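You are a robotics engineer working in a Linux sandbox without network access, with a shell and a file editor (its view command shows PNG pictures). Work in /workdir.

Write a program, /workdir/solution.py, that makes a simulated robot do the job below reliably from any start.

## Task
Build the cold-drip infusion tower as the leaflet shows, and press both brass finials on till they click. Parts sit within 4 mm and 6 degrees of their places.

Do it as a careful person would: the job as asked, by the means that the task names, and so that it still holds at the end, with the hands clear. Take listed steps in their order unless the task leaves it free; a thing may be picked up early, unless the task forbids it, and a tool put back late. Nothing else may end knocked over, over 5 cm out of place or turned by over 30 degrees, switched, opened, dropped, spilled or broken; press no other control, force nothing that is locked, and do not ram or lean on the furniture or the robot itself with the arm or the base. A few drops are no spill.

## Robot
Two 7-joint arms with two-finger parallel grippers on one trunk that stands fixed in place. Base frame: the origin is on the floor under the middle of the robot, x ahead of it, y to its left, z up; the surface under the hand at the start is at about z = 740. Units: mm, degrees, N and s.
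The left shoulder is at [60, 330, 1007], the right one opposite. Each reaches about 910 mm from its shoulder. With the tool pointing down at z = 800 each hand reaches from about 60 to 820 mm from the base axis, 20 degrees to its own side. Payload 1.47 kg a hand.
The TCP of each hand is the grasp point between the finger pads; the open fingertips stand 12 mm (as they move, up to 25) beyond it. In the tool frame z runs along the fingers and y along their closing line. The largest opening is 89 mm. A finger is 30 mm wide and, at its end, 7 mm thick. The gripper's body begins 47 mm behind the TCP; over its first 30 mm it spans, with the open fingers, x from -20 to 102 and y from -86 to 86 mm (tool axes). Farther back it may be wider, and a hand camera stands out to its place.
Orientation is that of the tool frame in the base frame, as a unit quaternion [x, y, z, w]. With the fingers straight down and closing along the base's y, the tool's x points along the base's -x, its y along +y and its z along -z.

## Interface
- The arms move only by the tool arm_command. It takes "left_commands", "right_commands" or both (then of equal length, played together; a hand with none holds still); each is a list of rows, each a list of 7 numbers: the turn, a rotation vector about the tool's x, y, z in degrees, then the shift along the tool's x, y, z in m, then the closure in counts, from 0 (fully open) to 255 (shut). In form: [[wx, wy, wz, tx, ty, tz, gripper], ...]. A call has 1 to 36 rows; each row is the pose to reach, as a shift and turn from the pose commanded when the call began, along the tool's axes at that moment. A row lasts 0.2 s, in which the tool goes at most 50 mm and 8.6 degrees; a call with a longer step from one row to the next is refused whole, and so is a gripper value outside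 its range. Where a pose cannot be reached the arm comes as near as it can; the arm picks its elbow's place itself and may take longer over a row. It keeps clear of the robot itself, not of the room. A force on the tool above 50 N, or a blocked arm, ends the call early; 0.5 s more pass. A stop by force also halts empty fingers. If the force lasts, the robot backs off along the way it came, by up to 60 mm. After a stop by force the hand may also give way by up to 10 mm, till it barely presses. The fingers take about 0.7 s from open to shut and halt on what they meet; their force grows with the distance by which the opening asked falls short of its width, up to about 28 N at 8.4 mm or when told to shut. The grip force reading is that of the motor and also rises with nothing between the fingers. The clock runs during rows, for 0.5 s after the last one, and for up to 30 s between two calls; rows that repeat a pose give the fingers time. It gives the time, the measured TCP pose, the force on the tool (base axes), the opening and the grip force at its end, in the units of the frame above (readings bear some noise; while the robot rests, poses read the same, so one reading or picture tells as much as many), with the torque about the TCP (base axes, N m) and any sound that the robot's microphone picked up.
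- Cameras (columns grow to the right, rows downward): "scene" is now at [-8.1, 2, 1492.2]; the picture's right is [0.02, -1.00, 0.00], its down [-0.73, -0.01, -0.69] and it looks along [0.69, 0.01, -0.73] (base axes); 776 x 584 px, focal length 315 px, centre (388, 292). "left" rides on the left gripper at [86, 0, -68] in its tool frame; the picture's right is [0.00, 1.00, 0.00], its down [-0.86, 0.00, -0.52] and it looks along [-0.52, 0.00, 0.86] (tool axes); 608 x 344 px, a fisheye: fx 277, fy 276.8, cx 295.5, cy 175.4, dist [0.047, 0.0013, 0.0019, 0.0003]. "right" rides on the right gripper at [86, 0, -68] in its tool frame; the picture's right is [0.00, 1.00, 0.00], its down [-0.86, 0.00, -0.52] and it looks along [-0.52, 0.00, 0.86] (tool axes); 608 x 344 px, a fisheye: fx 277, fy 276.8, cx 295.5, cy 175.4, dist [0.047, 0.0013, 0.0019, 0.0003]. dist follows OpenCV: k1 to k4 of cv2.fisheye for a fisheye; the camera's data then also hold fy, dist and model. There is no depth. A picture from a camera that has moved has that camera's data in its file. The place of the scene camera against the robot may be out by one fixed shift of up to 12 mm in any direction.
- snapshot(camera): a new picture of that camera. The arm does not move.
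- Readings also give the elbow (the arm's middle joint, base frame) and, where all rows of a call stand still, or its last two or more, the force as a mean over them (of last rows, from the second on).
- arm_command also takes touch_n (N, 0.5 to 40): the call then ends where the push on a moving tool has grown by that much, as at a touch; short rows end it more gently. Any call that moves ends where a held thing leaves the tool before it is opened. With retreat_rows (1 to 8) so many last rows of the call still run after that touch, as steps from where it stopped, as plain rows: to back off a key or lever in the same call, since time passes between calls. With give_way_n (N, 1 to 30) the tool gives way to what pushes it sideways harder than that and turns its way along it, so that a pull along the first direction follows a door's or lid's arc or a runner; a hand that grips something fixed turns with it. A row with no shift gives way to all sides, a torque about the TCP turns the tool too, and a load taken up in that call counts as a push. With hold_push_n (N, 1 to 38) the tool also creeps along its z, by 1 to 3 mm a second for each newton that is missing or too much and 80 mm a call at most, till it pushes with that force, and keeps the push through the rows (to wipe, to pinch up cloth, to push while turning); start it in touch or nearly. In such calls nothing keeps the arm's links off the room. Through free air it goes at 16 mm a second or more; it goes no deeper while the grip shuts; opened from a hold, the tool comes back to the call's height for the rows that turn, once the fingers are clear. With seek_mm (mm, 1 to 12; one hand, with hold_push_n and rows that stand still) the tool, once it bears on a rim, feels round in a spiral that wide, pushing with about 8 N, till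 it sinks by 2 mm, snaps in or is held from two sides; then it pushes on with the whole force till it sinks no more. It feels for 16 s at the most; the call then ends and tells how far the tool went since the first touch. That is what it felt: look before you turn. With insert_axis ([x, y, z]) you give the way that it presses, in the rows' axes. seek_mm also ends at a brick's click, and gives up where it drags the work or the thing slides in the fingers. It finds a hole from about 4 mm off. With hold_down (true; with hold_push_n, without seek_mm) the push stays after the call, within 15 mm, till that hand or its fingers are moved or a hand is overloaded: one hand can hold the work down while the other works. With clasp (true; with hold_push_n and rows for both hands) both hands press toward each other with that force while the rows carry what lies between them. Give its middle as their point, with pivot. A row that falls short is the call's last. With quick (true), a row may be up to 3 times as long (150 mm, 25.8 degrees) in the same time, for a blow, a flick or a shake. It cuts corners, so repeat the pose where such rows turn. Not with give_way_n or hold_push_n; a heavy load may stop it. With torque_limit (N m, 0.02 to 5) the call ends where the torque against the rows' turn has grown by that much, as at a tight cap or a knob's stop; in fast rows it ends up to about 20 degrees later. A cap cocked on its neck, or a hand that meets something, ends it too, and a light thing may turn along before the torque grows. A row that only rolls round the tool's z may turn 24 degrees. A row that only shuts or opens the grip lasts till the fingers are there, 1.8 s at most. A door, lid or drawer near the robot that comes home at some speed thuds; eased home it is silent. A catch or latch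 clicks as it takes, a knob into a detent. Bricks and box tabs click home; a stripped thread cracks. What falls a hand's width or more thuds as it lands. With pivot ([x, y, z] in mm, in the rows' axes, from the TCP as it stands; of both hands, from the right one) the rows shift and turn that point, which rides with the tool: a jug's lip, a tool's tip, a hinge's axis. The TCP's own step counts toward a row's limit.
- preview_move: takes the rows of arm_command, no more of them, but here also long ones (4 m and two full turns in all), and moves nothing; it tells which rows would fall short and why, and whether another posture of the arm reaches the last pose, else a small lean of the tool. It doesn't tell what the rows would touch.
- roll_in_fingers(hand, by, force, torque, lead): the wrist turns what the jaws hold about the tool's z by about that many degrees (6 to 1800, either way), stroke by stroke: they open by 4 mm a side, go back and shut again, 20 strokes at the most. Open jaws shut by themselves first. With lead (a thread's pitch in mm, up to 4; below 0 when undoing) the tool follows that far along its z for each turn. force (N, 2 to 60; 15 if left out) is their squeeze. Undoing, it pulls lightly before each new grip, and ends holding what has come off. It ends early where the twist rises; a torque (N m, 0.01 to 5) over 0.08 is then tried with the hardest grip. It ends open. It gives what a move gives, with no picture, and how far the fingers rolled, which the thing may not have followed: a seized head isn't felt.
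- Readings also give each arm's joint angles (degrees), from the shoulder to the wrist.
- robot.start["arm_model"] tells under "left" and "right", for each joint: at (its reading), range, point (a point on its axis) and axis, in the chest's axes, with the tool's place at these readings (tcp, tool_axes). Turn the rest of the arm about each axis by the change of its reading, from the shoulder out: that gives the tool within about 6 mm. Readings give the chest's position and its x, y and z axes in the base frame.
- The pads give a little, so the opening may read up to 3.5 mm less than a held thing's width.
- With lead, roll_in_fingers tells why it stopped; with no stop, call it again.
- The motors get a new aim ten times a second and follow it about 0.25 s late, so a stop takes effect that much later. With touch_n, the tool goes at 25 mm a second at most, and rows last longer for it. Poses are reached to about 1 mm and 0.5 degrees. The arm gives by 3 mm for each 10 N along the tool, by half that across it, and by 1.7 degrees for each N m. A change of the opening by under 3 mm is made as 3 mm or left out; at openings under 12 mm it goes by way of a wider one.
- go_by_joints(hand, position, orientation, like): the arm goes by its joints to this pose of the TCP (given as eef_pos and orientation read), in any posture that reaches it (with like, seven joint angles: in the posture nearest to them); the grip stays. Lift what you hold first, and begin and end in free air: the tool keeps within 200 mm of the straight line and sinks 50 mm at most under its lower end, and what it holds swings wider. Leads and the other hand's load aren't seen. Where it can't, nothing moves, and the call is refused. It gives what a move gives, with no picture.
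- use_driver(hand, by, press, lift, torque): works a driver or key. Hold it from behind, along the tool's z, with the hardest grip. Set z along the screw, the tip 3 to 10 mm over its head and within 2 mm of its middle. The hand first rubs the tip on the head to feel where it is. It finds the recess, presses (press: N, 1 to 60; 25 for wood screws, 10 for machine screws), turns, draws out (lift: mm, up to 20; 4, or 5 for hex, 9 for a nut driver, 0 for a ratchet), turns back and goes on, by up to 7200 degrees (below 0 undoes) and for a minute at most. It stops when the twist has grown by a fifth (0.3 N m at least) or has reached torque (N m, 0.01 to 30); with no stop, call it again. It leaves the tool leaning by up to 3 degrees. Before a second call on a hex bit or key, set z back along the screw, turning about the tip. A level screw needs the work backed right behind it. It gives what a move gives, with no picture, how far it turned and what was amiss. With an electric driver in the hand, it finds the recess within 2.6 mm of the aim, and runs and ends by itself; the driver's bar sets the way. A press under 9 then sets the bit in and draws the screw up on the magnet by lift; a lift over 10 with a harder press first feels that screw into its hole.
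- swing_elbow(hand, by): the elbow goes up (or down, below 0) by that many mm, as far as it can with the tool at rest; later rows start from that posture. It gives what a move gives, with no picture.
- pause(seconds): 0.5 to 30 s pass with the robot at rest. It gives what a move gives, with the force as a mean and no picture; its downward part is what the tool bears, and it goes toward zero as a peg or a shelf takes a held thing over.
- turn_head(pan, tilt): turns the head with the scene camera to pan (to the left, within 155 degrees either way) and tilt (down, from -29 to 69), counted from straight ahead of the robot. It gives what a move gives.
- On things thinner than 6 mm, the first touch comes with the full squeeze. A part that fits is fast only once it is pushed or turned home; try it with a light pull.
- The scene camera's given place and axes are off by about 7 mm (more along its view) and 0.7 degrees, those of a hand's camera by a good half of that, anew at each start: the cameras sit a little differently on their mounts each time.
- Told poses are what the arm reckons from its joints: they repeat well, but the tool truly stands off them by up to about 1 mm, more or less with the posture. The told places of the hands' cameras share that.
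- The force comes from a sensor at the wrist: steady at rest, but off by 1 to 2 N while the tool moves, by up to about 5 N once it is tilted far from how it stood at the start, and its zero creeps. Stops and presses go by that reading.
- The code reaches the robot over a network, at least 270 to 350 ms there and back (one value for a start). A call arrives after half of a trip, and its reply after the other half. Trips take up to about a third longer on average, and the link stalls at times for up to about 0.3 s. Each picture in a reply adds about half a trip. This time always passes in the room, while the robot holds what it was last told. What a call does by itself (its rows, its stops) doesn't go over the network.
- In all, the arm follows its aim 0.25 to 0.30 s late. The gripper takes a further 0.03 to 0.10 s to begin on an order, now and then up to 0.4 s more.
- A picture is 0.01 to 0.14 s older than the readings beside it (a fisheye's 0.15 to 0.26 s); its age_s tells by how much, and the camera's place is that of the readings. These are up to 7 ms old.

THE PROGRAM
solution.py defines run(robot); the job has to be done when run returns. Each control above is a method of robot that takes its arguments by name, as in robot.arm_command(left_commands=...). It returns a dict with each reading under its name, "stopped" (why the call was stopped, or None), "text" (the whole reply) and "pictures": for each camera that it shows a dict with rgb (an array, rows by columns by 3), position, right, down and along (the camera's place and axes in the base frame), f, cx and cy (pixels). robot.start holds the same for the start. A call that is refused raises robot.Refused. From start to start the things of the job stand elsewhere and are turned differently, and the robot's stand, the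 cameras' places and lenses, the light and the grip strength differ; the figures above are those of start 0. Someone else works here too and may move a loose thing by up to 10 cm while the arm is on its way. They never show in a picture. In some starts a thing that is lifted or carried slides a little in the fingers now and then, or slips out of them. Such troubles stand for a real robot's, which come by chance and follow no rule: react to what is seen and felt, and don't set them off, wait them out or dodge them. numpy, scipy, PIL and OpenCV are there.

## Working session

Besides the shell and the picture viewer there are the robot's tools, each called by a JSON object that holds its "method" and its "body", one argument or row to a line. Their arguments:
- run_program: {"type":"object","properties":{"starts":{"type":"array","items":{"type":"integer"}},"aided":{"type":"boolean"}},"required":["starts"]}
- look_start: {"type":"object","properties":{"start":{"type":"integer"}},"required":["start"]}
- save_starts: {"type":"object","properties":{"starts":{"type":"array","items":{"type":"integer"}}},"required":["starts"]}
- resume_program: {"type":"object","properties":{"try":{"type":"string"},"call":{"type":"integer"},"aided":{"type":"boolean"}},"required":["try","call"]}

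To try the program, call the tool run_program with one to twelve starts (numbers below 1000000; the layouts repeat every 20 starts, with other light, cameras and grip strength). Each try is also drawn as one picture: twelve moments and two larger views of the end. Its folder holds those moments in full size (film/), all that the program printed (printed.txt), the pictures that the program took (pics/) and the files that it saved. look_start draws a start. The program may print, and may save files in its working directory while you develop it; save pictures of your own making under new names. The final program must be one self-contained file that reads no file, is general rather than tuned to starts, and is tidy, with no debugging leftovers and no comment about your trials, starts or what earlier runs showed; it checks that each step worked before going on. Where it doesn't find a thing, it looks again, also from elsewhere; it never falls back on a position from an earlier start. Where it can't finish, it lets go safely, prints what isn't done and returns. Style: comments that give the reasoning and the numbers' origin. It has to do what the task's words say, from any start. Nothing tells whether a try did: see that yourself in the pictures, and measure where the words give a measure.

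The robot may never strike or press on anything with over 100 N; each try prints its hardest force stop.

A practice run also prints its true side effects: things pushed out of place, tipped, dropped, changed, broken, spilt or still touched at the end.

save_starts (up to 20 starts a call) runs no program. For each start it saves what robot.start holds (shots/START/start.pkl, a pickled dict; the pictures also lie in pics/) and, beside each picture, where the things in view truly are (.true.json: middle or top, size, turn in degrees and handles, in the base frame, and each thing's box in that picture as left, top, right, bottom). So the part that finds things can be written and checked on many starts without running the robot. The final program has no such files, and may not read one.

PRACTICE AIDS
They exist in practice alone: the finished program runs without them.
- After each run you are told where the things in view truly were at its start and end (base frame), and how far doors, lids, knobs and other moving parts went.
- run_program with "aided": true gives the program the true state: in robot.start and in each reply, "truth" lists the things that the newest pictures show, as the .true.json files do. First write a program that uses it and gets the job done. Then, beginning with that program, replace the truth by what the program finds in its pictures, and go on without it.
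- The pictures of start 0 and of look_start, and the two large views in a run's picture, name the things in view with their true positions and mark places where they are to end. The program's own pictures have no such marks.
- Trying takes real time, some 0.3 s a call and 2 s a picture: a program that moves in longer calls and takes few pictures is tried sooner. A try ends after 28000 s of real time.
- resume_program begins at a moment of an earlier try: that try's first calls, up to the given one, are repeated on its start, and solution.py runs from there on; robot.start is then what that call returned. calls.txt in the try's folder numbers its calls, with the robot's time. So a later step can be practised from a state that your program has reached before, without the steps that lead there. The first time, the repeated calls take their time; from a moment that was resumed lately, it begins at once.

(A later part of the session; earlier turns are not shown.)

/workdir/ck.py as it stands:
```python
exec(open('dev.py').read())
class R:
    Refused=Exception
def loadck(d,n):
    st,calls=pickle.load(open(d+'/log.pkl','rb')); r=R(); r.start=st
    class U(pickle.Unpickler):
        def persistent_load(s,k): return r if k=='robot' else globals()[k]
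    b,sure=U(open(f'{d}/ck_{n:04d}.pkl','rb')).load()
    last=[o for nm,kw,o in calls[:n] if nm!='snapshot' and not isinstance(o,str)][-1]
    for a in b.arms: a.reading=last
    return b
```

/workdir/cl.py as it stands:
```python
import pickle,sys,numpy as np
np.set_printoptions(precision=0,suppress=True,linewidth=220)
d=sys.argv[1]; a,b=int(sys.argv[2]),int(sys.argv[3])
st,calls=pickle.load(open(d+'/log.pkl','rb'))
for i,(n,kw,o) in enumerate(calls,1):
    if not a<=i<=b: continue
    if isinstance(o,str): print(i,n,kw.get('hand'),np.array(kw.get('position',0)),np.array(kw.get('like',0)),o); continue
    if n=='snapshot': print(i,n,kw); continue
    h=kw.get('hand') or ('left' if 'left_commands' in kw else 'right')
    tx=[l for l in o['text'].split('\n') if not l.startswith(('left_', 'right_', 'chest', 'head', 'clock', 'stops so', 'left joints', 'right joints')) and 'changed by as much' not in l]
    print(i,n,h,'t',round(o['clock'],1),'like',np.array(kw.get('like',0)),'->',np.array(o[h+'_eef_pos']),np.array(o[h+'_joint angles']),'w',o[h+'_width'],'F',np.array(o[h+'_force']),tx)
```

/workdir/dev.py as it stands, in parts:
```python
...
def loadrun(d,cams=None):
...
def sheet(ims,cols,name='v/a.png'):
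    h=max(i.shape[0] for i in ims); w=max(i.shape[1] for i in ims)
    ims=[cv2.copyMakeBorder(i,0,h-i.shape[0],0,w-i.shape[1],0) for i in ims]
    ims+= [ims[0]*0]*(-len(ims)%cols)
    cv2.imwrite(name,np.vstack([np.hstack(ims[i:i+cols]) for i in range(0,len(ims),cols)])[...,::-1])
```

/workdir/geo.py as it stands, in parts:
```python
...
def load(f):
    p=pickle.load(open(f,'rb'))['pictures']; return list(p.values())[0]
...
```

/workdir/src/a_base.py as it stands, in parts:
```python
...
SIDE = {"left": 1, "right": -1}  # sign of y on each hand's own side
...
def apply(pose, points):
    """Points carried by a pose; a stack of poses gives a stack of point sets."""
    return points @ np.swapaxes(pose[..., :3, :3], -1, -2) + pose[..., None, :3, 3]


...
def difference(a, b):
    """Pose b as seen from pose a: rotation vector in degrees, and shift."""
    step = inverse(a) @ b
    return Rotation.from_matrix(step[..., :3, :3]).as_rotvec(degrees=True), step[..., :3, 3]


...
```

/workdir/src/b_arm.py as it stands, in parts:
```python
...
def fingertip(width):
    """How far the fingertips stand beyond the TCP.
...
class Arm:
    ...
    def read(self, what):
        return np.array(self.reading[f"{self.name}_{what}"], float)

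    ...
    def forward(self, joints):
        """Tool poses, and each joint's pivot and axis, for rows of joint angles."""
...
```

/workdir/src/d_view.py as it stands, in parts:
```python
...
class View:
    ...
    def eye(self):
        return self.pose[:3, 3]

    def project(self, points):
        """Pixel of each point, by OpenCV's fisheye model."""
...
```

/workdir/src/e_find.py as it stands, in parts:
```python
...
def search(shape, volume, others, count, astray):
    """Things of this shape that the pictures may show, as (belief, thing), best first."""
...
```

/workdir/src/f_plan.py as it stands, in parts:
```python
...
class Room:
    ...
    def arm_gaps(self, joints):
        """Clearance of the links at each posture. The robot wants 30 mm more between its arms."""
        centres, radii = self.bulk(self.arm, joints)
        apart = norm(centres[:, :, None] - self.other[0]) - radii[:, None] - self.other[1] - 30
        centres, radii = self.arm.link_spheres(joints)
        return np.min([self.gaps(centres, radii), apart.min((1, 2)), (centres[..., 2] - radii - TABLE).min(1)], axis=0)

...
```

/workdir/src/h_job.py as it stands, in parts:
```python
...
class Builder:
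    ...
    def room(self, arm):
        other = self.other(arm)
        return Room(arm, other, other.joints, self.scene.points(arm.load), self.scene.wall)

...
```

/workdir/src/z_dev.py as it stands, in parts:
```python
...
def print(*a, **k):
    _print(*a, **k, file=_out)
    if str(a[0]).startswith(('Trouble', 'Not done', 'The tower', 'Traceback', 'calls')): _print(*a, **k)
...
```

```bash
cd /workdir && python3 cl.py runs/025_start116 294 322 | cut -c1-200; echo; sed -n '158,235p' runs/025_start135/dev.txt | grep -v "base\|set long\|set short\|set ring\|set inf" | cut -c1-170; sed -n '292,306p' runs/025_start135/dev.txt | cut -c1-170
```

```text
294 arm_command left t 689.6 like 0 -> [522. -33. 832.] [22. 50. 13. 68. 12. 84. 44.] w 59.5 F [ 0.  0. -2.] []
295 snapshot {'camera': 'left'}
296 go_by_joints left t 693.7 like [ 22.  17.  11.  74. -46.  77.  95.] -> [ 663.  145. 1180.] [ 25.  17.   7.  74. -45.  76.  95.] w 59.5 F [ 0. -1. -2.] []
297 go_by_joints left t 695.9 like [  22.  -15.   10.   80. -105.   70.  147.] -> [ 469.  278. 1638.] [  22.  -15.   10.   80. -105.   70.  147.] w 59.5 F [ 2. -1. -2.] []
298 go_by_joints left t 697.6 like [  46.   13.   10.   95. -105.   70.  147.] -> [ 588.  -72. 1250.] [  44.   13.   12.   95. -105.   70.  146.] w 59.5 F [ 1. -1. -2.] []
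299 go_by_joints left t 699.2 like [  69.   40.   10.  109. -105.   70.  147.] -> [ 368. -212.  817.] [  69.   40.   10.  109. -105.   70.  147.] w 59.5 F [ 1. -0. -1.] []
300 snapshot {'camera': 'left'}
301 arm_command left t 702.0 like 0 -> [ 399. -218.  800.] [  67.   44.    9.  105. -108.   67.  147.] w 59.5 F [ 1. -0. -1.] []
302 arm_command left t 706.7 like 0 -> [ 399. -218.  773.] [  67.   48.    9.  103. -109.   68.  149.] w 59.5 F [ 2. -0. -0.] []
303 arm_command left t 708.3 like 0 -> [ 399. -217.  773.] [  67.   48.    9.  103. -109.   68.  149.] w 70.1 F [ 1. -1. -0.] []
304 pause right t 711.1 like 0 -> [ 178. -332. 1224.] [-21. -56.  10. 112.  -0. 122.   1.] w 70.7 F [ 1. -0.  1.] []
305 arm_command left t 713.3 like 0 -> [ 342. -207.  790.] [  71.   43.   12.  110. -104.   72.  150.] w 70.1 F [ 2. -0.  0.] []
306 snapshot {'camera': 'left'}
307 go_by_joints left [ 342. -207.  950.] [ 72.  21.  10. 115. -95.  67. 133.] REFUSED it found no way there; nothing moved
308 go_by_joints left [ 345. -212.  871.] [ 71.  32.  11. 112. -99.  70. 142.] REFUSED it found no way there; nothing moved
309 go_by_joints left t 722.5 like [  71.   38.   11.  111. -102.   71.  146.] -> [ 344. -210.  830.] [  70.   38.   12.  111. -102.   71.  146.] w 70.1 F [ 2. -0.  0.] []
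310 go_by_joints left t 723.7 like [ 71.  32.  11. 112. -99.  70. 142.] -> [ 345. -211.  871.] [ 71.  32.  11. 112. -99.  70. 142.] w 70.1 F [ 2. -0.  0.] []
311 go_by_joints left [ 342. -207.  950.] [ 72.  21.  10. 115. -95.  67. 133.] REFUSED it found no way there; nothing moved
312 go_by_joints left [ 344. -210.  911.] [ 71.  27.  10. 114. -97.  69. 138.] REFUSED it found no way there; nothing moved
313 go_by_joints left t 725.4 like [ 71.  29.  11. 113. -98.  69. 140.] -> [ 344. -211.  890.] [ 71.  30.  11. 113. -98.  70. 140.] w 70.1 F [ 1. -0. -1.] []
314 go_by_joints left [ 344. -210.  911.] [ 71.  27.  10. 114. -97.  69. 138.] REFUSED it found no way there; nothing moved
315 go_by_joints left [ 345. -211.  981.] [ 72.  19.  10. 113. -92.  67. 129.] REFUSED it found no way there; nothing moved
316 go_by_joints left [ 346. -212.  936.] [ 71.  24.  11. 113. -95.  68. 134.] REFUSED it found no way there; nothing moved
317 go_by_joints left [ 346. -212.  914.] [ 71.  27.  11. 113. -97.  69. 137.] REFUSED it found no way there; nothing moved
318 go_by_joints left [ 345. -211.  902.] [ 71.  28.  11. 113. -97.  69. 138.] REFUSED it found no way there; nothing moved
319 go_by_joints left [ 345. -211.  981.] [ 72.  19.  10. 113. -92.  67. 129.] REFUSED it found no way there; nothing moved
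320 go_by_joints left [ 346. -212.  936.] [ 71.  24.  11. 113. -95.  68. 134.] REFUSED it found no way there; nothing moved
321 go_by_joints left [ 346. -212.  914.] [ 71.  27.  11. 113. -97.  69. 137.] REFUSED it found no way there; nothing moved
322 go_by_joints left [ 345. -211.  902.] [ 71.  28.  11. 113. -97.  69. 138.] REFUSED it found no way there; nothing moved

PICK finial right 125.0 [ 0. 90.] [ 24.   1.  10. 142.   1.  37. -64.] call 224
   look 0.83 moved [-0.  -1.6 -0.5] False err[ 1.2 -2.6 -0.3] lean 88.3/89
   near 0.72 moved [-0.1 -0.3 -0.1] err[ 1.1 -2.9 -0.5] lean 88.4/89 False
   grip 22.8 [-0.1  0.  -0.3  0.2  0.8 -0.4]
   held 0.86 [ 0.   0.1  0.1  0.1  0.6 -0.3] before err[ 0.3 -2.9 -0.4] lean 88.4/88 after err[ 0.9 -2.7 -0. ] lean 88.3/88
PLACE 46.0 30 [ -13.   48.   10.   69.   68.  116. -120.] call 233
    route right 2 short [0.0, 0.0] ends [25. 25.] tried 27
   held 0.8 [ 0.  -0.7 -0.   0.7 -0.1  1. ] before err[ 1.1 -0.1 -4. ] lean 0.1/0 after err[ 0.6  0.7 -3.3] lean 0.6/0
   on ring shelf 0.52 err[-0.4 -6.1 -0. ] lean 0.0/0 dyaw -0.1
   over (0, 0) [ 0.7  0.4 -0.7] 
   down 5.5 True [ 0.4 -0.1  0.8] 22.8 []
   held 0.82 [-0.   0.1  0.2 -0.   0.1  0.2] before err[-0.1  0.7 -3. ] lean 0.3/1 after err[-0.2  1.  -3. ] lean 0.1/1
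   short 5.5
PLACE 56.0 0 [ -19.   19.   10.  114.   84.   92. -133.] call 240
   held 0.78 [-0.   0.1  0.3  0.5 -0.5  0.1] before err[ 0.2  0.3 -4. ] lean 0.2/0 after err[-0.3  0.5 -3.5] lean 0.2/0
   on ring shelf 0.65 err[-3.  -4.8 -0. ] lean 0.0/0 dyaw -0.2
   over (0, 0) [-0.8  1.1  0.3] 
   down 5.6 True [ 0.3 -0.3  0.7] 22.8 []
   held 0.88 [-0.  -0.   0.  -0.1  0.1 -0.4] before err[-0.2  1.  -2.8] lean 0.6/1 after err[-0.2  0.6 -2.9] lean 0.5/1
   short 5.6
PLACE 59.0 0 [ -19.   18.   10.  115.   84.   92. -133.] call 246
   held 0.81 [-0.  -0.   0.1 -0.3  0.2 -0.5] before err[-1.   0.9 -3. ] lean 0.1/1 after err[-0.9  0.4 -3.3] lean 0.1/1
   on ring shelf 0.6 err[-2.6 -4.7 -0. ] lean 0.0/0 dyaw -0.1
   over (2, 0) [-0.3 -0.5 -0.4] 
   down -3.9 False [0.7 0.2 3.5] 22.8 []
   held 0.88 [ 0.   0.5  0.1  0.2 -0.4  0.2] before err[-0.4  0.1 -3.3] lean 0.2/1 after err[-0.8  0.4 -3.1] lean 0.7/1
   short -3.6
   set finial 0.76 [-0.  -1.5  0.   4.1 -1.4 -2.3] err[-0.6 -1.  -1.8] lean 1.5/0
Trouble: the finial does not seem to sit in its place.
    route left 2 short [0.0, 0.0] ends [25.  11.7] tried 33
   set finial 0.52 [-0.3 -0.2 -0.1 -0.4 -0.2 -0.8] err[ 0.1 -1.   0.7] lean 0.3/0
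   set finial 0.5 [ 0.1  0.4  0.1 -0.3  1.   0.1] err[-0.7 -0.4  0.6] lean 0.4/0
  survey wooden lid [0.56, 0.21, 0.2] [(64, False), (24, True)] err[-0.4  1.3  0.6] lean 0.1/0
  survey finial [0.26, 0.26, 0.26] [] err[0.3 1.3 2.3] lean 21.1/0
  survey drip reservoir [0.15, 0.15, 0.09] [] err[-0.4 -1.1  0.2] lean 75.5/77
PICK finial right 64.0 [342.   0.] [  5.  -0.  10. 104.  18.  63. -54.] call 287
   look 0.75 moved [ 0.3 -5.5 -9. ] True err[ 0.6 -4.2 -6.8] lean 13.0/0
PICK finial right 80.0 [45  0] [ 18.   6.  10.  95. -12.  71. -82.] call 290
   look 0.67 moved [1.8 1.6 6.2] True err[ 2.4 -2.6 -0.6] lean 1.7/0
PICK finial right 51.0 [315   0] [13. 18. 10. 75. -1. 87.  1.] call 293
   look 0.55 moved [-2.7  0.6 -1.5] True err[-0.3 -2.  -2.1] lean 42.0/0
PICK finial right 109.0 [298. -40.] [14. 14. 10. 82. -3. 83. 21.] call 296
   look 0.58 moved [-0.1  0.5 -0.6] True err[-0.4 -1.5 -2.7] lean 45.5/0
   near 0.53 moved [0.5 0.5 3.7] err[ 0.1 -1.   1. ] lean 39.3/0 False
   grip 22.3 [ 0.1  0.5 -0.   0.4 -0.3 -0.3]
   held 0.24 [ 0.  -1.9 -0.   0.2  0.  -0.9] before err[ 1.  -0.9  0.7] lean 39.3/0 after err[ 1.1 -0.9  1.5] lean 37.4/0
PLACE 52.0 270 [ 2. 21. 10. 82. 33. 87. 73.] call 305
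   held 0.35 [ 0.  -0.9 -0.   0.5  0.6  0.7] before err[ 0.5 -2.1  0.5] lean 0.1/38 after err[-0.1 -2.3 -0.3] lean 1.0/38
   on ring shelf 0.61 err[-0.8  0.3  0.8] lean 0.4/0 dyaw -0.3
   over (0, 0) [ 0.2  0.1 -0.1] 
   down 1.8 True [0.3 0.3 0.5] 22.3 []
   set finial 0.34 [-1.2 -1.7  0.   1.4  1.5 -0.2] err[ 3.6 -6.4  0.3] lean 2.1/48
Trouble: the finial does not seem to sit in its place.
   set finial 0.51 [-0.3 -0.6  0.3  0.  -0.2 -1.4] err[ 0.4 -1.   0.1] lean 0.6/0
   set finial 0.36 [-12.   -0.7   0.    4.1  -1.5  -0.8] err[ 4.2 -4.4 -0.7] lean 12.0/48
  survey wooden lid [0.55, 0.24, 0.23] [(64, False), (24, True)] err[-0.3  0.4  0.7] lean 0.2/0
   near 0.29 moved [-0.  -1.2  1.3] err[-1.4  3.8  1.4] lean 80.2/77 False
   grip 51.1 [ 0.  -0.1 -0.1 -0.2  0.2 -0.5]
   held 0.47 [-0.9  0.5 -0.8 -1.4 -0.1  1.5] before err[-0.7  3.5  1.6] lean 80.2/79 after err[-1.1  5.2  0.3] lean 79.7/79
PLACE 50.0 270 [ 29.  -9.  10. 127. -82.  37. 105.] call 433
    route right 2 short [0.0, 0.0] ends [17.7 20.6] tried 15
   held 0.48 [ 0.7  1.2  0.7  0.5 -0.6 -0.3] before err[-2.8  0.3 -5.6] lean 0.2/2 after err[-2.2  1.4 -4.9] lean 1.5/2
   base 0.66 err[0.4 1.2 0. ] lean 0.0/0 dyaw -0.3
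   on ring shelf 0.33 err[-2.2  1.5  0.8] lean 0.7/0 dyaw -0.4
   over (0, 0) [-0.2 -0.2  0.7] 
   down -5.0 False [ 0.1 -0.5 -0.8] 51.1 []
   held 0.57 [ 0.5  0.5  0.4  1.3  0.7 -0.7] before err[-2.8  1.  -5.6] lean 0.2/1 after err[-2.7  0.6 -4.1] lean 0.7/1
   short -3.6
   set drip reservoir 0.44 [-0.5 -0.2 -0.  -0.1 -0.9 -0.6] err[-2.3  0.7 -0.2] lean 0.5/0
PICK wooden lid right 130.0 [210  10] [-21. -14.  10. 154.  -6.  48. 142.] call 442
    route right 2 short [0.0, 0.0] ends [17.6 25. ] tried 11
```

```bash
cd /workdir && export OMP_NUM_THREADS=1 OPENBLAS_NUM_THREADS=1 && cat > t47.py <<'E'
exec(open('ck.py').read())
b=loadck('runs/025_start116',306); L,Rr=b.arms
for q in ([71,32,11,112,-99,70,142],[71,30,11,113,-98,70,140],[71,28,11,113,-97,69,138],[72,21,10,115,-95,67,133]):
    T,P,A=L.forward(np.array(q,float)); print(q,'tcp',T[0,:3,3].round(),'z',T[0,:3,2].round(2),'x',T[0,:3,0].round(2),'elbow',P[0,3].round(),'wrist',P[0,5].round(), 'gap',b.room(L).arm_gaps(np.array([q],float)))
T,P,A=Rr.forward(Rr.joints); print(T[0,:3].round(2),P[0].round())
# all refusals of short moves
for d in sorted(glob.glob('runs/02[3-9]_start*')):
    st,calls=pickle.load(open(d+'/log.pkl','rb')); last=st
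    for i,(n,kw,o) in enumerate(calls,1):
        if isinstance(o,str):
            h=kw['hand']; q=np.array(last[h+'_joint angles']); g=np.array(kw['like'])
            if d[-3:]!='116' or i<308: print(d[5:],i,h,q.round(),g.round(),o[8:40])
        elif n!='snapshot': last=o
E
python3 -u t47.py | cut -c1-170 | awk 'NR<13 || NR%3==0' | head -60
cat > t48.py <<'E'
# camera-side error of close measurements, in the tool frame, per run and hand
exec(open('ck.py').read())
import re
for d in sorted(glob.glob('runs/02[45]_start*')):
    b=loadck(d,sorted(int(f[-8:-4]) for f in glob.glob(d+'/ck_*'))[1])
    st,calls=pickle.load(open(d+'/log.pkl','rb')); E={h:[] for h in SIDE}
    for l in open(d+'/dev.txt'):
        if l.startswith('PICK'): h='left' if ' left ' in l else 'right'; n=int(l.split()[-1]); opaque=not re.search('flask|chamber|reserv',l)
        if l.startswith('   near') and opaque and 'old' not in l:
            e=np.array(re.search(r'err\[(.*?)\]',l)[1].split(),float)
            k=[i for i in range(n,len(calls)) if calls[i][0]=='snapshot'][1]; o=calls[k-1][2]
            if abs(e).max()<6: E[h].append(Rotation.from_quat(o[h+'_orientation']).as_matrix().T@e)
    print(d[5:],*[f"{h} {np.mean(E[h],0).round(1)[:2]} corr {np.concatenate(difference(np.eye(4),b.cameras[h].correction)).round(1)}" for h in SIDE if E[h]])
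E
python3 -u t48.py
```

```text
[71, 32, 11, 112, -99, 70, 142] tcp [ 346. -212.  874.] z [ 0.95 -0.17 -0.28] x [ 0.28 -0.04  0.96] elbow [ 115.  139. 1228.] wrist [ 137. -127. 1000.] gap [23.64]
[71, 30, 11, 113, -98, 70, 140] tcp [ 345. -208.  886.] z [ 0.95 -0.16 -0.28] x [ 0.28 -0.05  0.96] elbow [ 113.  146. 1235.] wrist [ 136. -124. 1011.] gap [25.]
[71, 28, 11, 113, -97, 69, 138] tcp [ 344. -211.  902.] z [ 0.94 -0.17 -0.29] x [ 0.28 -0.05  0.96] elbow [ 110.  154. 1242.] wrist [ 136. -123. 1027.] gap [24.18]
[72, 21, 10, 115, -95, 67, 133] tcp [ 338. -210.  952.] z [ 0.94 -0.19 -0.28] x [ 0.27 -0.06  0.96] elbow [  98.  181. 1262.] wrist [ 131. -112. 1072.] gap [25.]
[[   0.96   -0.28   -0.01  177.78]
 [  -0.28   -0.95   -0.15 -331.92]
 [   0.03    0.14   -0.99 1223.53]] [[  60. -330. 1007.]
 [  60. -330. 1007.]
 [-166. -245. 1172.]
 [-136. -247. 1215.]
 [ 108. -276. 1466.]
 [ 108. -276. 1466.]
023_start66 184 right [11. 33.  8. 98. -2. 51. 62.] [ 11. -15.  10.  80. -97.  81. 127.] it found no way there; nothing m
023_start72 302 right [ -5. -11.  10. 158.   1.  33.  84.] [ -14.   11.   10.   91.   74.  139. -109.] it found no way there; nothing m
024_start89 231 left [ 56.  28.  11. 108.  -8.  44.  33.] [ -1.  27.  10.  59.  89. 114. -84.] it found no way there; nothing m
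024_start95 223 right [-21. -56.  10. 112.  -0. 122.   1.] [ 24.   1.  10. 142.   1.  37. -65.] it found no way there; nothing m
025_start105 251 left [ 46.  14.  11.  81. -39. 118.  -4.] [  68.   44.   10.   92. -101.  120.  131.] it found no way there; nothing m
024_start83 left [0.3 1. ] corr [-0.1  0.2 -0.6  2.1 -0.3  3.3]
024_start84 left [-1.5 -1.3] corr [-0.2 -0.1 -0.3 -2.2  3.7 -5.5] right [-0.8 -0.2] corr [-0.2 -0.2  0.3  1.2  3.6 -0.5]
024_start87 left [-0.7  1. ] corr [ 0.1 -0.3 -0.6  0.9  2.5 -0.7] right [-1.3  1.4] corr [ 0.5 -0.2  0.1  0.2  1.8 -2.5]
024_start88 left [-1.6  0.2] corr [-0.3  0.2  0.1  0.6  3.4 -5.4] right [-0.6 -0.2] corr [-0.1 -0.   0.4 -2.5 -5.4 -5.9]
024_start89 left [-1.   2.4] corr [  0.1   0.2   0.    0.4   3.5 -15.2] right [-0.7  0.3] corr [-0.1  0.3 -0.1 -4.5  0.9 -2.5]
024_start90 left [-1.5  0.1] corr [ 0.3 -0.  -0.2  3.6  3.9  6. ] right [-0.8 -0.1] corr [-0.3  0.6 -0.3  0.  -5.3  2.1]
024_start91 left [0.4 0.3] corr [-0.4  0.3  0.4  4.6 -0.5  3.8] right [-0.3  1.4] corr [-0.4  0.2  0.2  0.2  3.8  2.8]
024_start94 left [-1.   0.5] corr [-0.3 -0.1 -0.3  2.5 -0.3  3.6] right [-0.4  0.3] corr [-0.2 -0.6 -0.1 -2.1  1.3 -5.3]
024_start95 left [ 1.9 -1.1] corr [-0.4  0.1  0.  -0.1 -2.2 -1.8] right [-1.6  0.9] corr [-0.2  0.2 -0.   2.5  4.  -8.1]
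024_start96 left [-1.  2.] corr [ 0.1  0.1  0.2 -1.  -0.1  3.9] right [-0.7  0.8] corr [ 0.   0.4  0.   2.1 -2.2 -0.2]
024_start97 left [-0.5 -1.3] corr [ 0.  -0.3  0.1 -0.5  3.7  0. ] right [-0.8  1.4] corr [ 0.7 -0.  -0.2  3.   1.   0.3]
024_start99 left [-0.7  0.3] corr [-0.2  0.1 -0.7 -1.1  6.2 -2.7] right [-0.7 -0.1] corr [-0.5  0.2 -0.   4.3 -1.5  0.3]
025_start100 left [ 0.7 -1. ] corr [-0.4  0.2 -0.2 -1.8 -4.2  0. ] right [-0.5  1.8] corr [0.  0.2 0.4 0.9 3.  5.6]
025_start101 left [ 2.7 -0.3] corr [-0.5  0.1  0.2  1.4  2.3 -5.6] right [-0.2  0.4] corr [-0.3 -0.1  0.1 -0.  -1.2  4.5]
025_start102 left [0.5 0.6] corr [-0.5  0.2  0.1  1.5  1.8  1.9] right [-0.5  0.2] corr [ 0.1  0.4  0.   4.  -1.5  4. ]
025_start103 left [0.5 0. ] corr [ 0.1  0.1 -0.2  0.8 -2.7 -1.1]
025_start105 left [-0.4  1.9] corr [-0.1 -0.4  0.1  4.2  2.9  7.4] right [-2.1 -0.3] corr [ 0.1  0.1  0.3  2.5 -2.4 -2.7]
025_start110 left [-1.2  0.7] corr [-0.5 -0.   0.2  2.3  0.9  0.1] right [-1.1 -0.2] corr [-0.  -0.2 -0.1  0.1  0.8  4.1]
025_start112 left [-0.8  1. ] corr [ 0.1 -0.2  0.1  2.   0.4 -5.2] right [0.2 0.3] corr [ 0.  -0.2  0.1  0.6 -2.5  3. ]
025_start113 left [0.6 0.4] corr [-0.6 -0.1  0.1  4.2 -0.4  2.7] right [-0.2  0.4] corr [-0.5 -0.3  0.2  0.8 -2.5  2.9]
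025_start115 left [ 0.2 -0.2] corr [-0.4  0.  -0.2  1.  -6.   1.9] right [-1.8  0.8] corr [-0.1 -0.6 -0.3 -4.7  3.   0.6]
025_start116 left [-1.6  1.7] corr [-0.2  0.3  0.1  1.5  2.4 -0.8] right [ 0.7 -0.3] corr [-0.2  0.1 -0.2 -5.4 -3.3 -3.4]
025_start118 left [0.  0.8] corr [-0.  -0.  -0.6 -1.3 -3.7 -1. ] right [1.6 0.7] corr [-0.  -0.3 -0.2 -1.  -0.8 -8.9]
025_start135 left [0.6 0.6] corr [-0.6  0.3  0.2 -2.7 -1.3 -0.1] right [-2.1  1. ] corr [-0.1  0.2  0.3  0.8  4.4  8.7]
```

```bash
cd /workdir && export OMP_NUM_THREADS=1 OPENBLAS_NUM_THREADS=1 && cat > t49.py <<'E'
exec(open('ck.py').read())
ims=[]
for d,i in (('runs/025_start102',7),('runs/025_start113',9)):
    b=loadck(d,sorted(int(f[-8:-4]) for f in glob.glob(d+'/ck_*'))[1]); V,_=loadrun(d,b.cameras); v=V[i]; k=5
    im=(255*(v.picture['rgb']/255.)**.55).astype('u1'); im=cv2.resize(im,None,fx=k,fy=k,interpolation=cv2.INTER_CUBIC)
    tip=fingertip(89); print(v.width,tip)
    for s in (1,-1):
        for x in (-15,15):
            for y in (0,7):
                for z in (0,37):
                    u=(v.project(apply(v.tool,np.array([[x,s*(44.5+y),tip-z]])))[0]+.5)*k-.5
                    cv2.circle(im,tuple(u.round().astype(int).tolist()),2,(255,0,0) if y else (0,255,0),-1)
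    ims+=[im[195*k:325*k,110*k:230*k],im[195*k:325*k,365*k:485*k]]
sheet(ims,2)
E
python3 -u t49.py
```

```text
88.8 12.008927622589937
88.8 12.008927622589937
```

View /workdir/v/a.png

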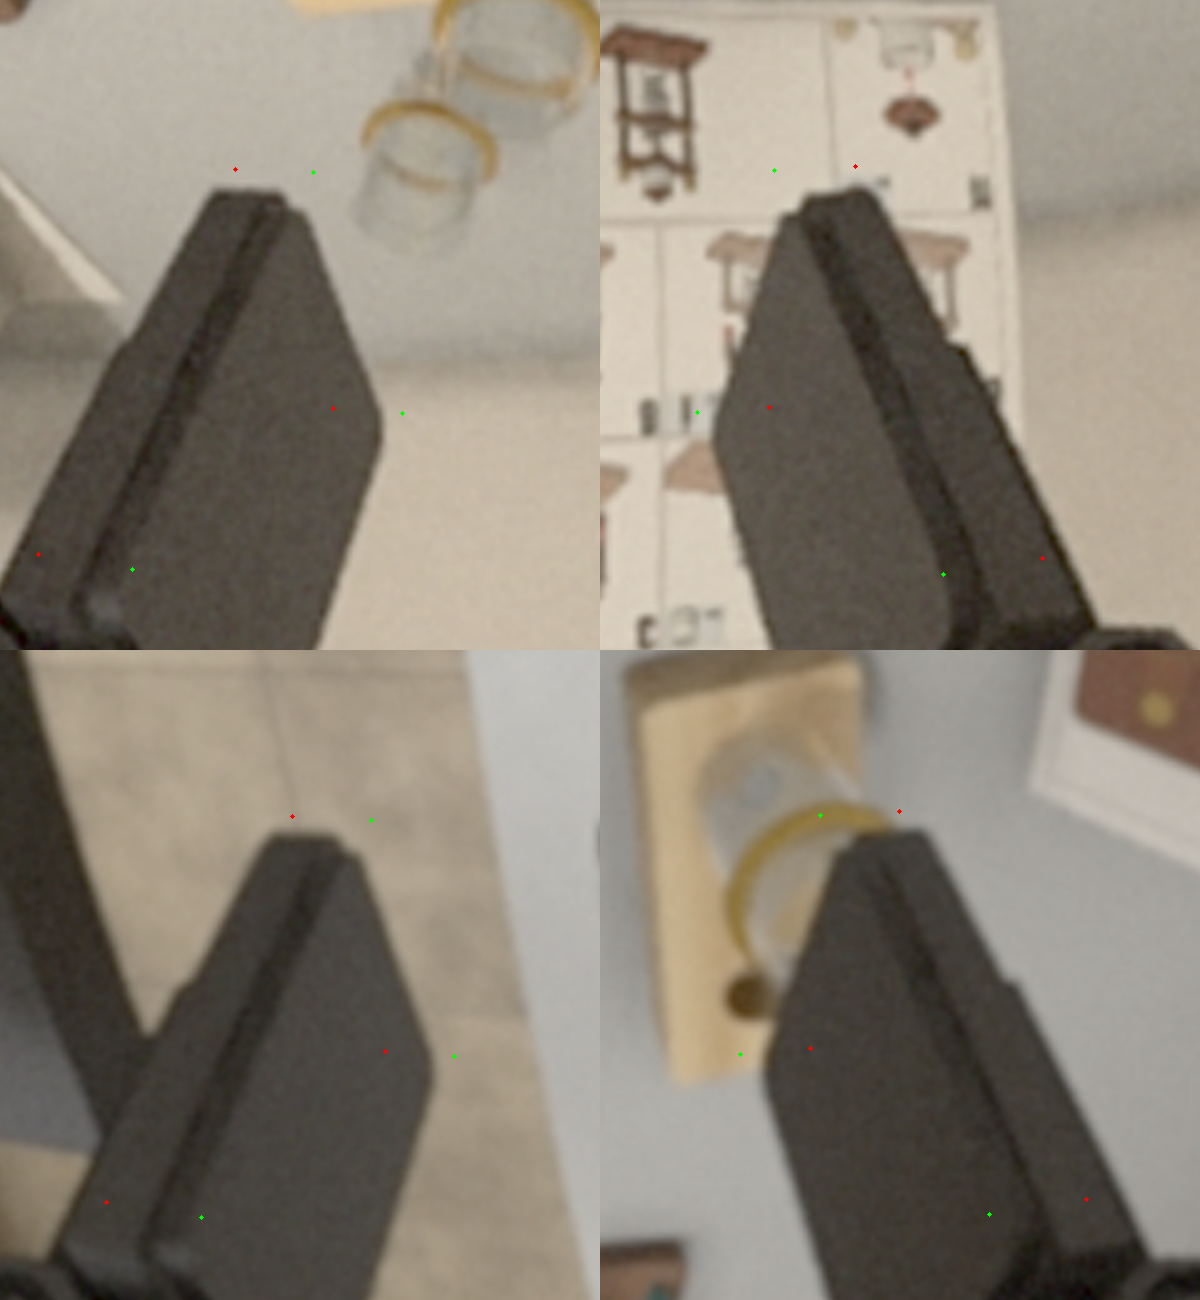

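```bash
cd /workdir; ls; wc -l src/*.py; cat mk.sh; cat src/a_base.py src/b_arm.py
```

```text
__pycache__
ck.py
cl.py
dev.py
drift.py
ed.py
ex1.py
ex2.py
ex3.py
ex4.py
ex5.py
ex6.py
ex7.py
ex8.py
exp0.py
exp1.py
geo.py
held.py
kin0.py
lib0.py
mk.sh
moves.py
o1.txt
o2.txt
old
p1.py
p2.py
p3.py
pics
prof.py
resume.txt
runs
shots
slides.py
solution.py
src
start0
t1.py
t10.py
t11.py
t12.py
t13.py
t14.py
t15.py
t16.py
t17.py
t18.py
t19.py
t2.py
t20.py
t21.py
t22.py
t23.py
t24.py
t25.py
t26.py
t27.py
t28.py
t29.py
t3.py
t30.py
t31.py
t32.py
t33.py
t34.py
t35.py
t36.py
t37.py
t38.py
t39.py
t4.py
t40.py
t41.py
t42.py
t43.py
t44.py
t45.py
t46.py
t47.py
t48.py
t49.py
t5.py
t6.py
t7.py
t8.py
t9.py
tools_truth.py
und.py
v
   83 src/a_base.py
  183 src/b_arm.py
  224 src/c_shapes.py
  167 src/d_view.py
  270 src/e_find.py
  187 src/f_plan.py
  231 src/g_scene.py
  483 src/h_job.py
   76 src/z_dev.py
 1904 total
#!/bin/bash
# mk.sh -> dev build ; mk.sh final -> clean build
cd /workdir
if [ "$1" = final ]; then cat src/[a-y]_*.py | grep -v '# dev$' | cat -s > solution.py
else cat src/[a-z]_*.py > solution.py; fi
python3 -m py_compile solution.py && wc -l solution.py
"""Builds the cold-drip infusion tower.

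The hand cameras survey the table and are calibrated on the tower's base. Each
part is then found by its colours, measured by its edges, picked up with a grasp
that suits both ends of its way, measured again in the fingers, set down by feel
and checked. Units: mm, degrees, N. Poses are 4x4 matrices in the base frame.
"""
import copy
import itertools
from collections import namedtuple

import cv2
import numpy as np
from scipy import ndimage
from scipy.sparse.csgraph import dijkstra
from scipy.spatial import cKDTree
from scipy.spatial.transform import Rotation

TABLE = 740.0  # height of the work surface, from the task
X, Y, Z = np.eye(3)
SIDE = {"left": 1, "right": -1}  # sign of y on each hand's own side


class Trouble(Exception):
    """A step went wrong in a way that a new look and a new attempt may mend."""


# ------------------------------------------------------------------ geometry

def shift(vector):
    pose = np.eye(4)
    pose[:3, 3] = vector
    return pose


def turn(vector):
    """Rotation about the origin by a rotation vector in degrees."""
    pose = np.eye(4)
    pose[:3, :3] = cv2.Rodrigues(np.radians(np.asarray(vector, float)))[0]
    return pose


def apply(pose, points):
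    """Points carried by a pose; a stack of poses gives a stack of point sets."""
    return points @ np.swapaxes(pose[..., :3, :3], -1, -2) + pose[..., None, :3, 3]


def inverse(pose):
    return np.linalg.inv(pose)


def norm(vectors):
    return np.linalg.norm(vectors, axis=-1)


def unit(vectors):
    return vectors / np.maximum(norm(vectors), 1e-9)[..., None]


def angle(a, b):
    return np.degrees(np.arccos(np.clip(np.sum(unit(a) * unit(b), axis=-1), -1, 1)))


def difference(a, b):
    """Pose b as seen from pose a: rotation vector in degrees, and shift."""
    step = inverse(a) @ b
    return Rotation.from_matrix(step[..., :3, :3]).as_rotvec(degrees=True), step[..., :3, 3]


def tool_pose(position, yaw, tilt=0.0):
    """Fingers down with the camera towards `yaw`, their tips swung `tilt` to that side."""
    return shift(position) @ turn(yaw * Z) @ turn(-tilt * Y) @ turn(180 * X)


def thin_out(points, cell):
    """Indices of one point in each cube of the given size."""
    return np.unique(np.round(points / cell), axis=0, return_index=True)[1]


def upright_along(axis):
    """The least rotation that takes the z axis to the given direction."""
    return turn(unit(np.cross(Z, axis) + 1e-8 * X) * angle(Z, axis))


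# ------------------------------------------------------------------ the arms

def fingertip(width):
    """How far the fingertips stand beyond the TCP.

    The fingers swing on 55 mm links; this gives the task's 12 mm when they are
    open and about 25 mm when they are nearly shut.
    """
    return np.sqrt(55 ** 2 - (width / 2 - 9) ** 2) - 30


def hand_spheres(width):
    """Spheres (x, y, z, radius) in the tool frame that cover a hand at this opening."""
    tip, half = fingertip(width), width / 2
    # A finger is 30 wide, 7 thick at its end and 13.5 behind that; its links bulge 41 out.
    finger = [(x, half + 3.5, tip - 3.5, 4) for x in (-11.5, -4, 4, 11.5)]
    finger += [(x, half + 7, tip - back, 7) for x in (-9, 0, 9) for back in (14, 25, 36)]
    finger += [(x, half + out, tip - back, r) for x in (-6, 6) for out, back, r in ((14, 48, 14), (26, 64, 16))]
    finger += [(0, half / 2 + 26, -72, 22)]
    body = [(0, -22, -72, 25), (0, 0, -72, 25), (0, 22, -72, 25), (0, -12, -108, 39), (0, 12, -108, 39),
            (0, 0, -145, 45), (0, 0, -190, 50), (97, 0, -68, 31), (62, 0, -98, 24)]
    return np.array([(x, s * y, z, r) for x, y, z, r in finger for s in (1, -1)] + body)


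class Arm:
    """One arm: its kinematics, from the robot's own model, and its movements."""

    # Joint bounds for planning. The third joint is held so that the elbow leans a little
    # inwards, away from any wall. The others stay clear of their stops, and of the straight
    # elbow and wrist, where rows could only be followed by a swing of the elbow.
    LOW = np.array([-120, -75, 10, 38, -140, 8, -160])
    HIGH = np.array([120, 100, 10, 165, 140, 150, 160])

    def __init__(self, robot, name):
        self.robot, self.name = robot, name
        self.reading = robot.start
        self.closure = 0
        self.load = None  # the part in the fingers,
        self.hold, self.grip = None, None  # how it is held, and its pose in the tool frame
        self.pulled = None  # the way in which its weight pulled when it was lifted, in the tool frame
        self.bumped = False  # whether it has met something since then
        self.clicks = 0  # how many have been heard during this arm's moves
        self.doubts = []  # postures at which something went wrong, to be shunned in the next attempt
        model = robot.start["arm_model"][name]
        chest = shift(robot.start["chest position"])
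        chest[:3, :3] = np.transpose(robot.start["chest axes"])
        self.zero = np.array(model["at"], float)
        self.pivots = apply(chest, np.array(model["point"], float))
        self.axes = unit(np.array(model["axis"]) @ chest[:3, :3].T)
        tool = shift(model["tcp"])
        tool[:3, :3] = Rotation.from_matrix(np.transpose(model["tool_axes"])).as_matrix()
        self.tool = chest @ tool

    def read(self, what):
        return np.array(self.reading[f"{self.name}_{what}"], float)

    @property
    def pose(self):
        pose = shift(self.read("eef_pos"))
        pose[:3, :3] = Rotation.from_quat(self.read("orientation")).as_matrix()
        return pose

    @property
    def joints(self):
        return self.read("joint angles")

    @property
    def width(self):
        return float(self.read("width"))

    def forward(self, joints):
        """Tool poses, and each joint's pivot and axis, for rows of joint angles."""
        angles = np.radians(np.atleast_2d(joints) - self.zero)
        chain = np.tile(np.eye(4), (len(angles), 1, 1))
        pivots, axes = [], []
        for pivot, axis, a in zip(self.pivots, self.axes, angles.T):
            pivots.append(chain[:, :3, :3] @ pivot + chain[:, :3, 3])
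            axes.append(chain[:, :3, :3] @ axis)
            cross = np.zeros((4, 4))
            cross[:3, :3] = np.cross(np.eye(3), axis)
            cross[:3, 3] = np.cross(pivot, axis)
            chain = chain @ (np.eye(4) + np.sin(a)[:, None, None] * cross
                             + (1 - np.cos(a))[:, None, None] * (cross @ cross))
        return chain @ self.tool, np.stack(pivots, 1), np.stack(axes, 1)

    def solve(self, poses, seeds=None):
        """Joint angles for a stack of tool poses, and which of them are reached."""
        if seeds is None:
            # Arm turned towards the wrist, and the hand rolled to its heading.
            wrist = poses[:, :3, 3] - 200 * poses[:, :3, 2] - self.pivots[0]
            azimuth = np.degrees(np.arctan2(wrist[:, 1], wrist[:, 0]))
            heading = np.degrees(np.arctan2(poses[:, 1, 0] + poses[:, 0, 1], poses[:, 0, 0] - poses[:, 1, 1]))
            sign = np.sign(self.axes[0, 2])
            seeds = np.tile([0.0, 5, 0, 105, 0, 70, 0], (len(poses), 1))
            seeds[:, 0] = sign * azimuth
            seeds[:, 6] = sign * ((azimuth - heading + 180) % 360 - 180)
        joints = np.clip(np.broadcast_to(seeds, (len(poses), 7)), self.LOW, self.HIGH)
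        miss = np.full(len(poses), np.inf)
        for _ in range(40):
            busy = miss > 0.2
            if not busy.any():
                break
            tool, pivots, axes = self.forward(joints[busy])
            spin = Rotation.from_matrix(poses[busy, :3, :3] @ np.swapaxes(tool[:, :3, :3], 1, 2))
            # A turn counts as the shift that it gives at the end of a 200 mm lever.
            error = np.hstack([poses[busy, :3, 3] - tool[:, :3, 3], 200 * spin.as_rotvec()])
            rates = np.concatenate([np.cross(axes, tool[:, None, :3, 3] - pivots), 200 * axes], 2)
            rates[:, 2] = 0
            damped = np.swapaxes(rates, 1, 2) @ rates + 60 * np.eye(6)
            step = np.degrees(rates @ np.linalg.solve(damped, error[..., None]))[..., 0]
            step *= 25 / np.maximum(abs(step).max(1, keepdims=True), 25)
            joints[busy] = np.clip(joints[busy] + step, self.LOW, self.HIGH)
            miss[busy] = norm(error)
        return joints, miss < 1

    def link_spheres(self, joints):
        """Centres and radii of spheres round the wrist, the forearm and the elbow.

        The joint housings stand out sideways, 115 mm at the elbow.
        """
        tool, pivots, _ = self.forward(joints)
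        elbow, wrist = pivots[:, 3], pivots[:, 5]
        centres = [tool[:, :3, 3] - 240 * tool[:, :3, 2]]
        centres += [wrist + (elbow - wrist) * k for k in (0, 0.25, 0.5, 0.75, 1)]
        return np.stack(centres, 1), np.array([65.0, 75, 75, 85, 105, 120])

    def take(self, reply, touch=False):
        """Keeps a call's readings, and returns whether it ended at a touch that was asked for."""
        self.reading = reply
        sounds = reply["text"].partition("heard")[2].partition("\n")[0]
        self.clicks += "snap" in sounds or "click" in sounds
        if self.load and self.width < 3:
            name, self.load.pose, self.load = self.load.shape.name, None, None
            raise Trouble(f"the {name} has slipped out of the fingers")
        self.bumped |= bool(reply["stopped"])
        if reply["stopped"] and not touch:
            if self.load:
                self.take(self.robot.pause(seconds=1), touch=True)  # if the load is gone, the fingers shut meanwhile
            raise Trouble(f"the {self.name} arm was {reply['stopped']}")
        return bool(reply["stopped"])

    def command(self, poses, **options):
        """Sends tool poses as rows."""
        turns, shifts = difference(self.pose, np.array(poses))
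        rows = [[*w, *(t / 1000), self.closure] for w, t in zip(turns.tolist(), shifts)]
        return self.take(self.robot.arm_command(**{f"{self.name}_commands": rows}, **options), "touch_n" in options)

    def line(self, goal, step=12.0, **options):
        """Moves straight to a pose, `step` mm a row, and lets the tool settle there."""
        start = self.pose
        spin, move = difference(start, goal)
        count = int(min(33, np.ceil(max(norm(move) / step, norm(spin) / 5, 1e-6))))
        poses = [start @ shift(move * k) @ turn(spin * k) for k in np.arange(1, count + 1) / count]
        return self.command(poses + [goal], **options)

    def swing(self, joints, pose=None, splits=3):
        """Goes to a posture by the joints, each turning evenly from where it stands."""
        poses = self.forward(np.linspace(self.joints, joints, 20))[0]
        pose, points = poses[-1] if pose is None else pose, poses[:, :3, 3]
        # The robot refuses a move that bows out by 200 mm or dips by 50; its halves do less.
        bow = norm(np.cross(points - points[0], unit(points[-1] - points[0]))).max()
        dip = points[[0, -1], 2].min() - points[:, 2].min()
        halve = splits and (bow > 160 or dip > 35)
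        try:
            if not halve:
                self.take(self.robot.go_by_joints(
                    hand=self.name, position=pose[:3, 3].tolist(), like=joints.tolist(),
                    orientation=Rotation.from_matrix(pose[:3, :3]).as_quat().tolist()))
        except self.robot.Refused as refusal:
            if not splits:
                raise Trouble(f"the {self.name} arm would not move: {refusal}") from None
            halve = True
        if halve:
            self.swing((self.joints + joints) / 2, None, splits - 1)
            self.swing(joints, pose, splits - 1)
        if norm(self.pose[:3, 3] - pose[:3, 3]) > 10:
            raise Trouble(f"the {self.name} arm did not arrive")

    def set_width(self, width):
        """Opens or shuts the fingers; the 255 counts span the 89 mm evenly."""
        self.closure = int(np.clip(round((89 - width) / 89 * 255), 0, 255))
        self.command([self.pose] * 3)
```

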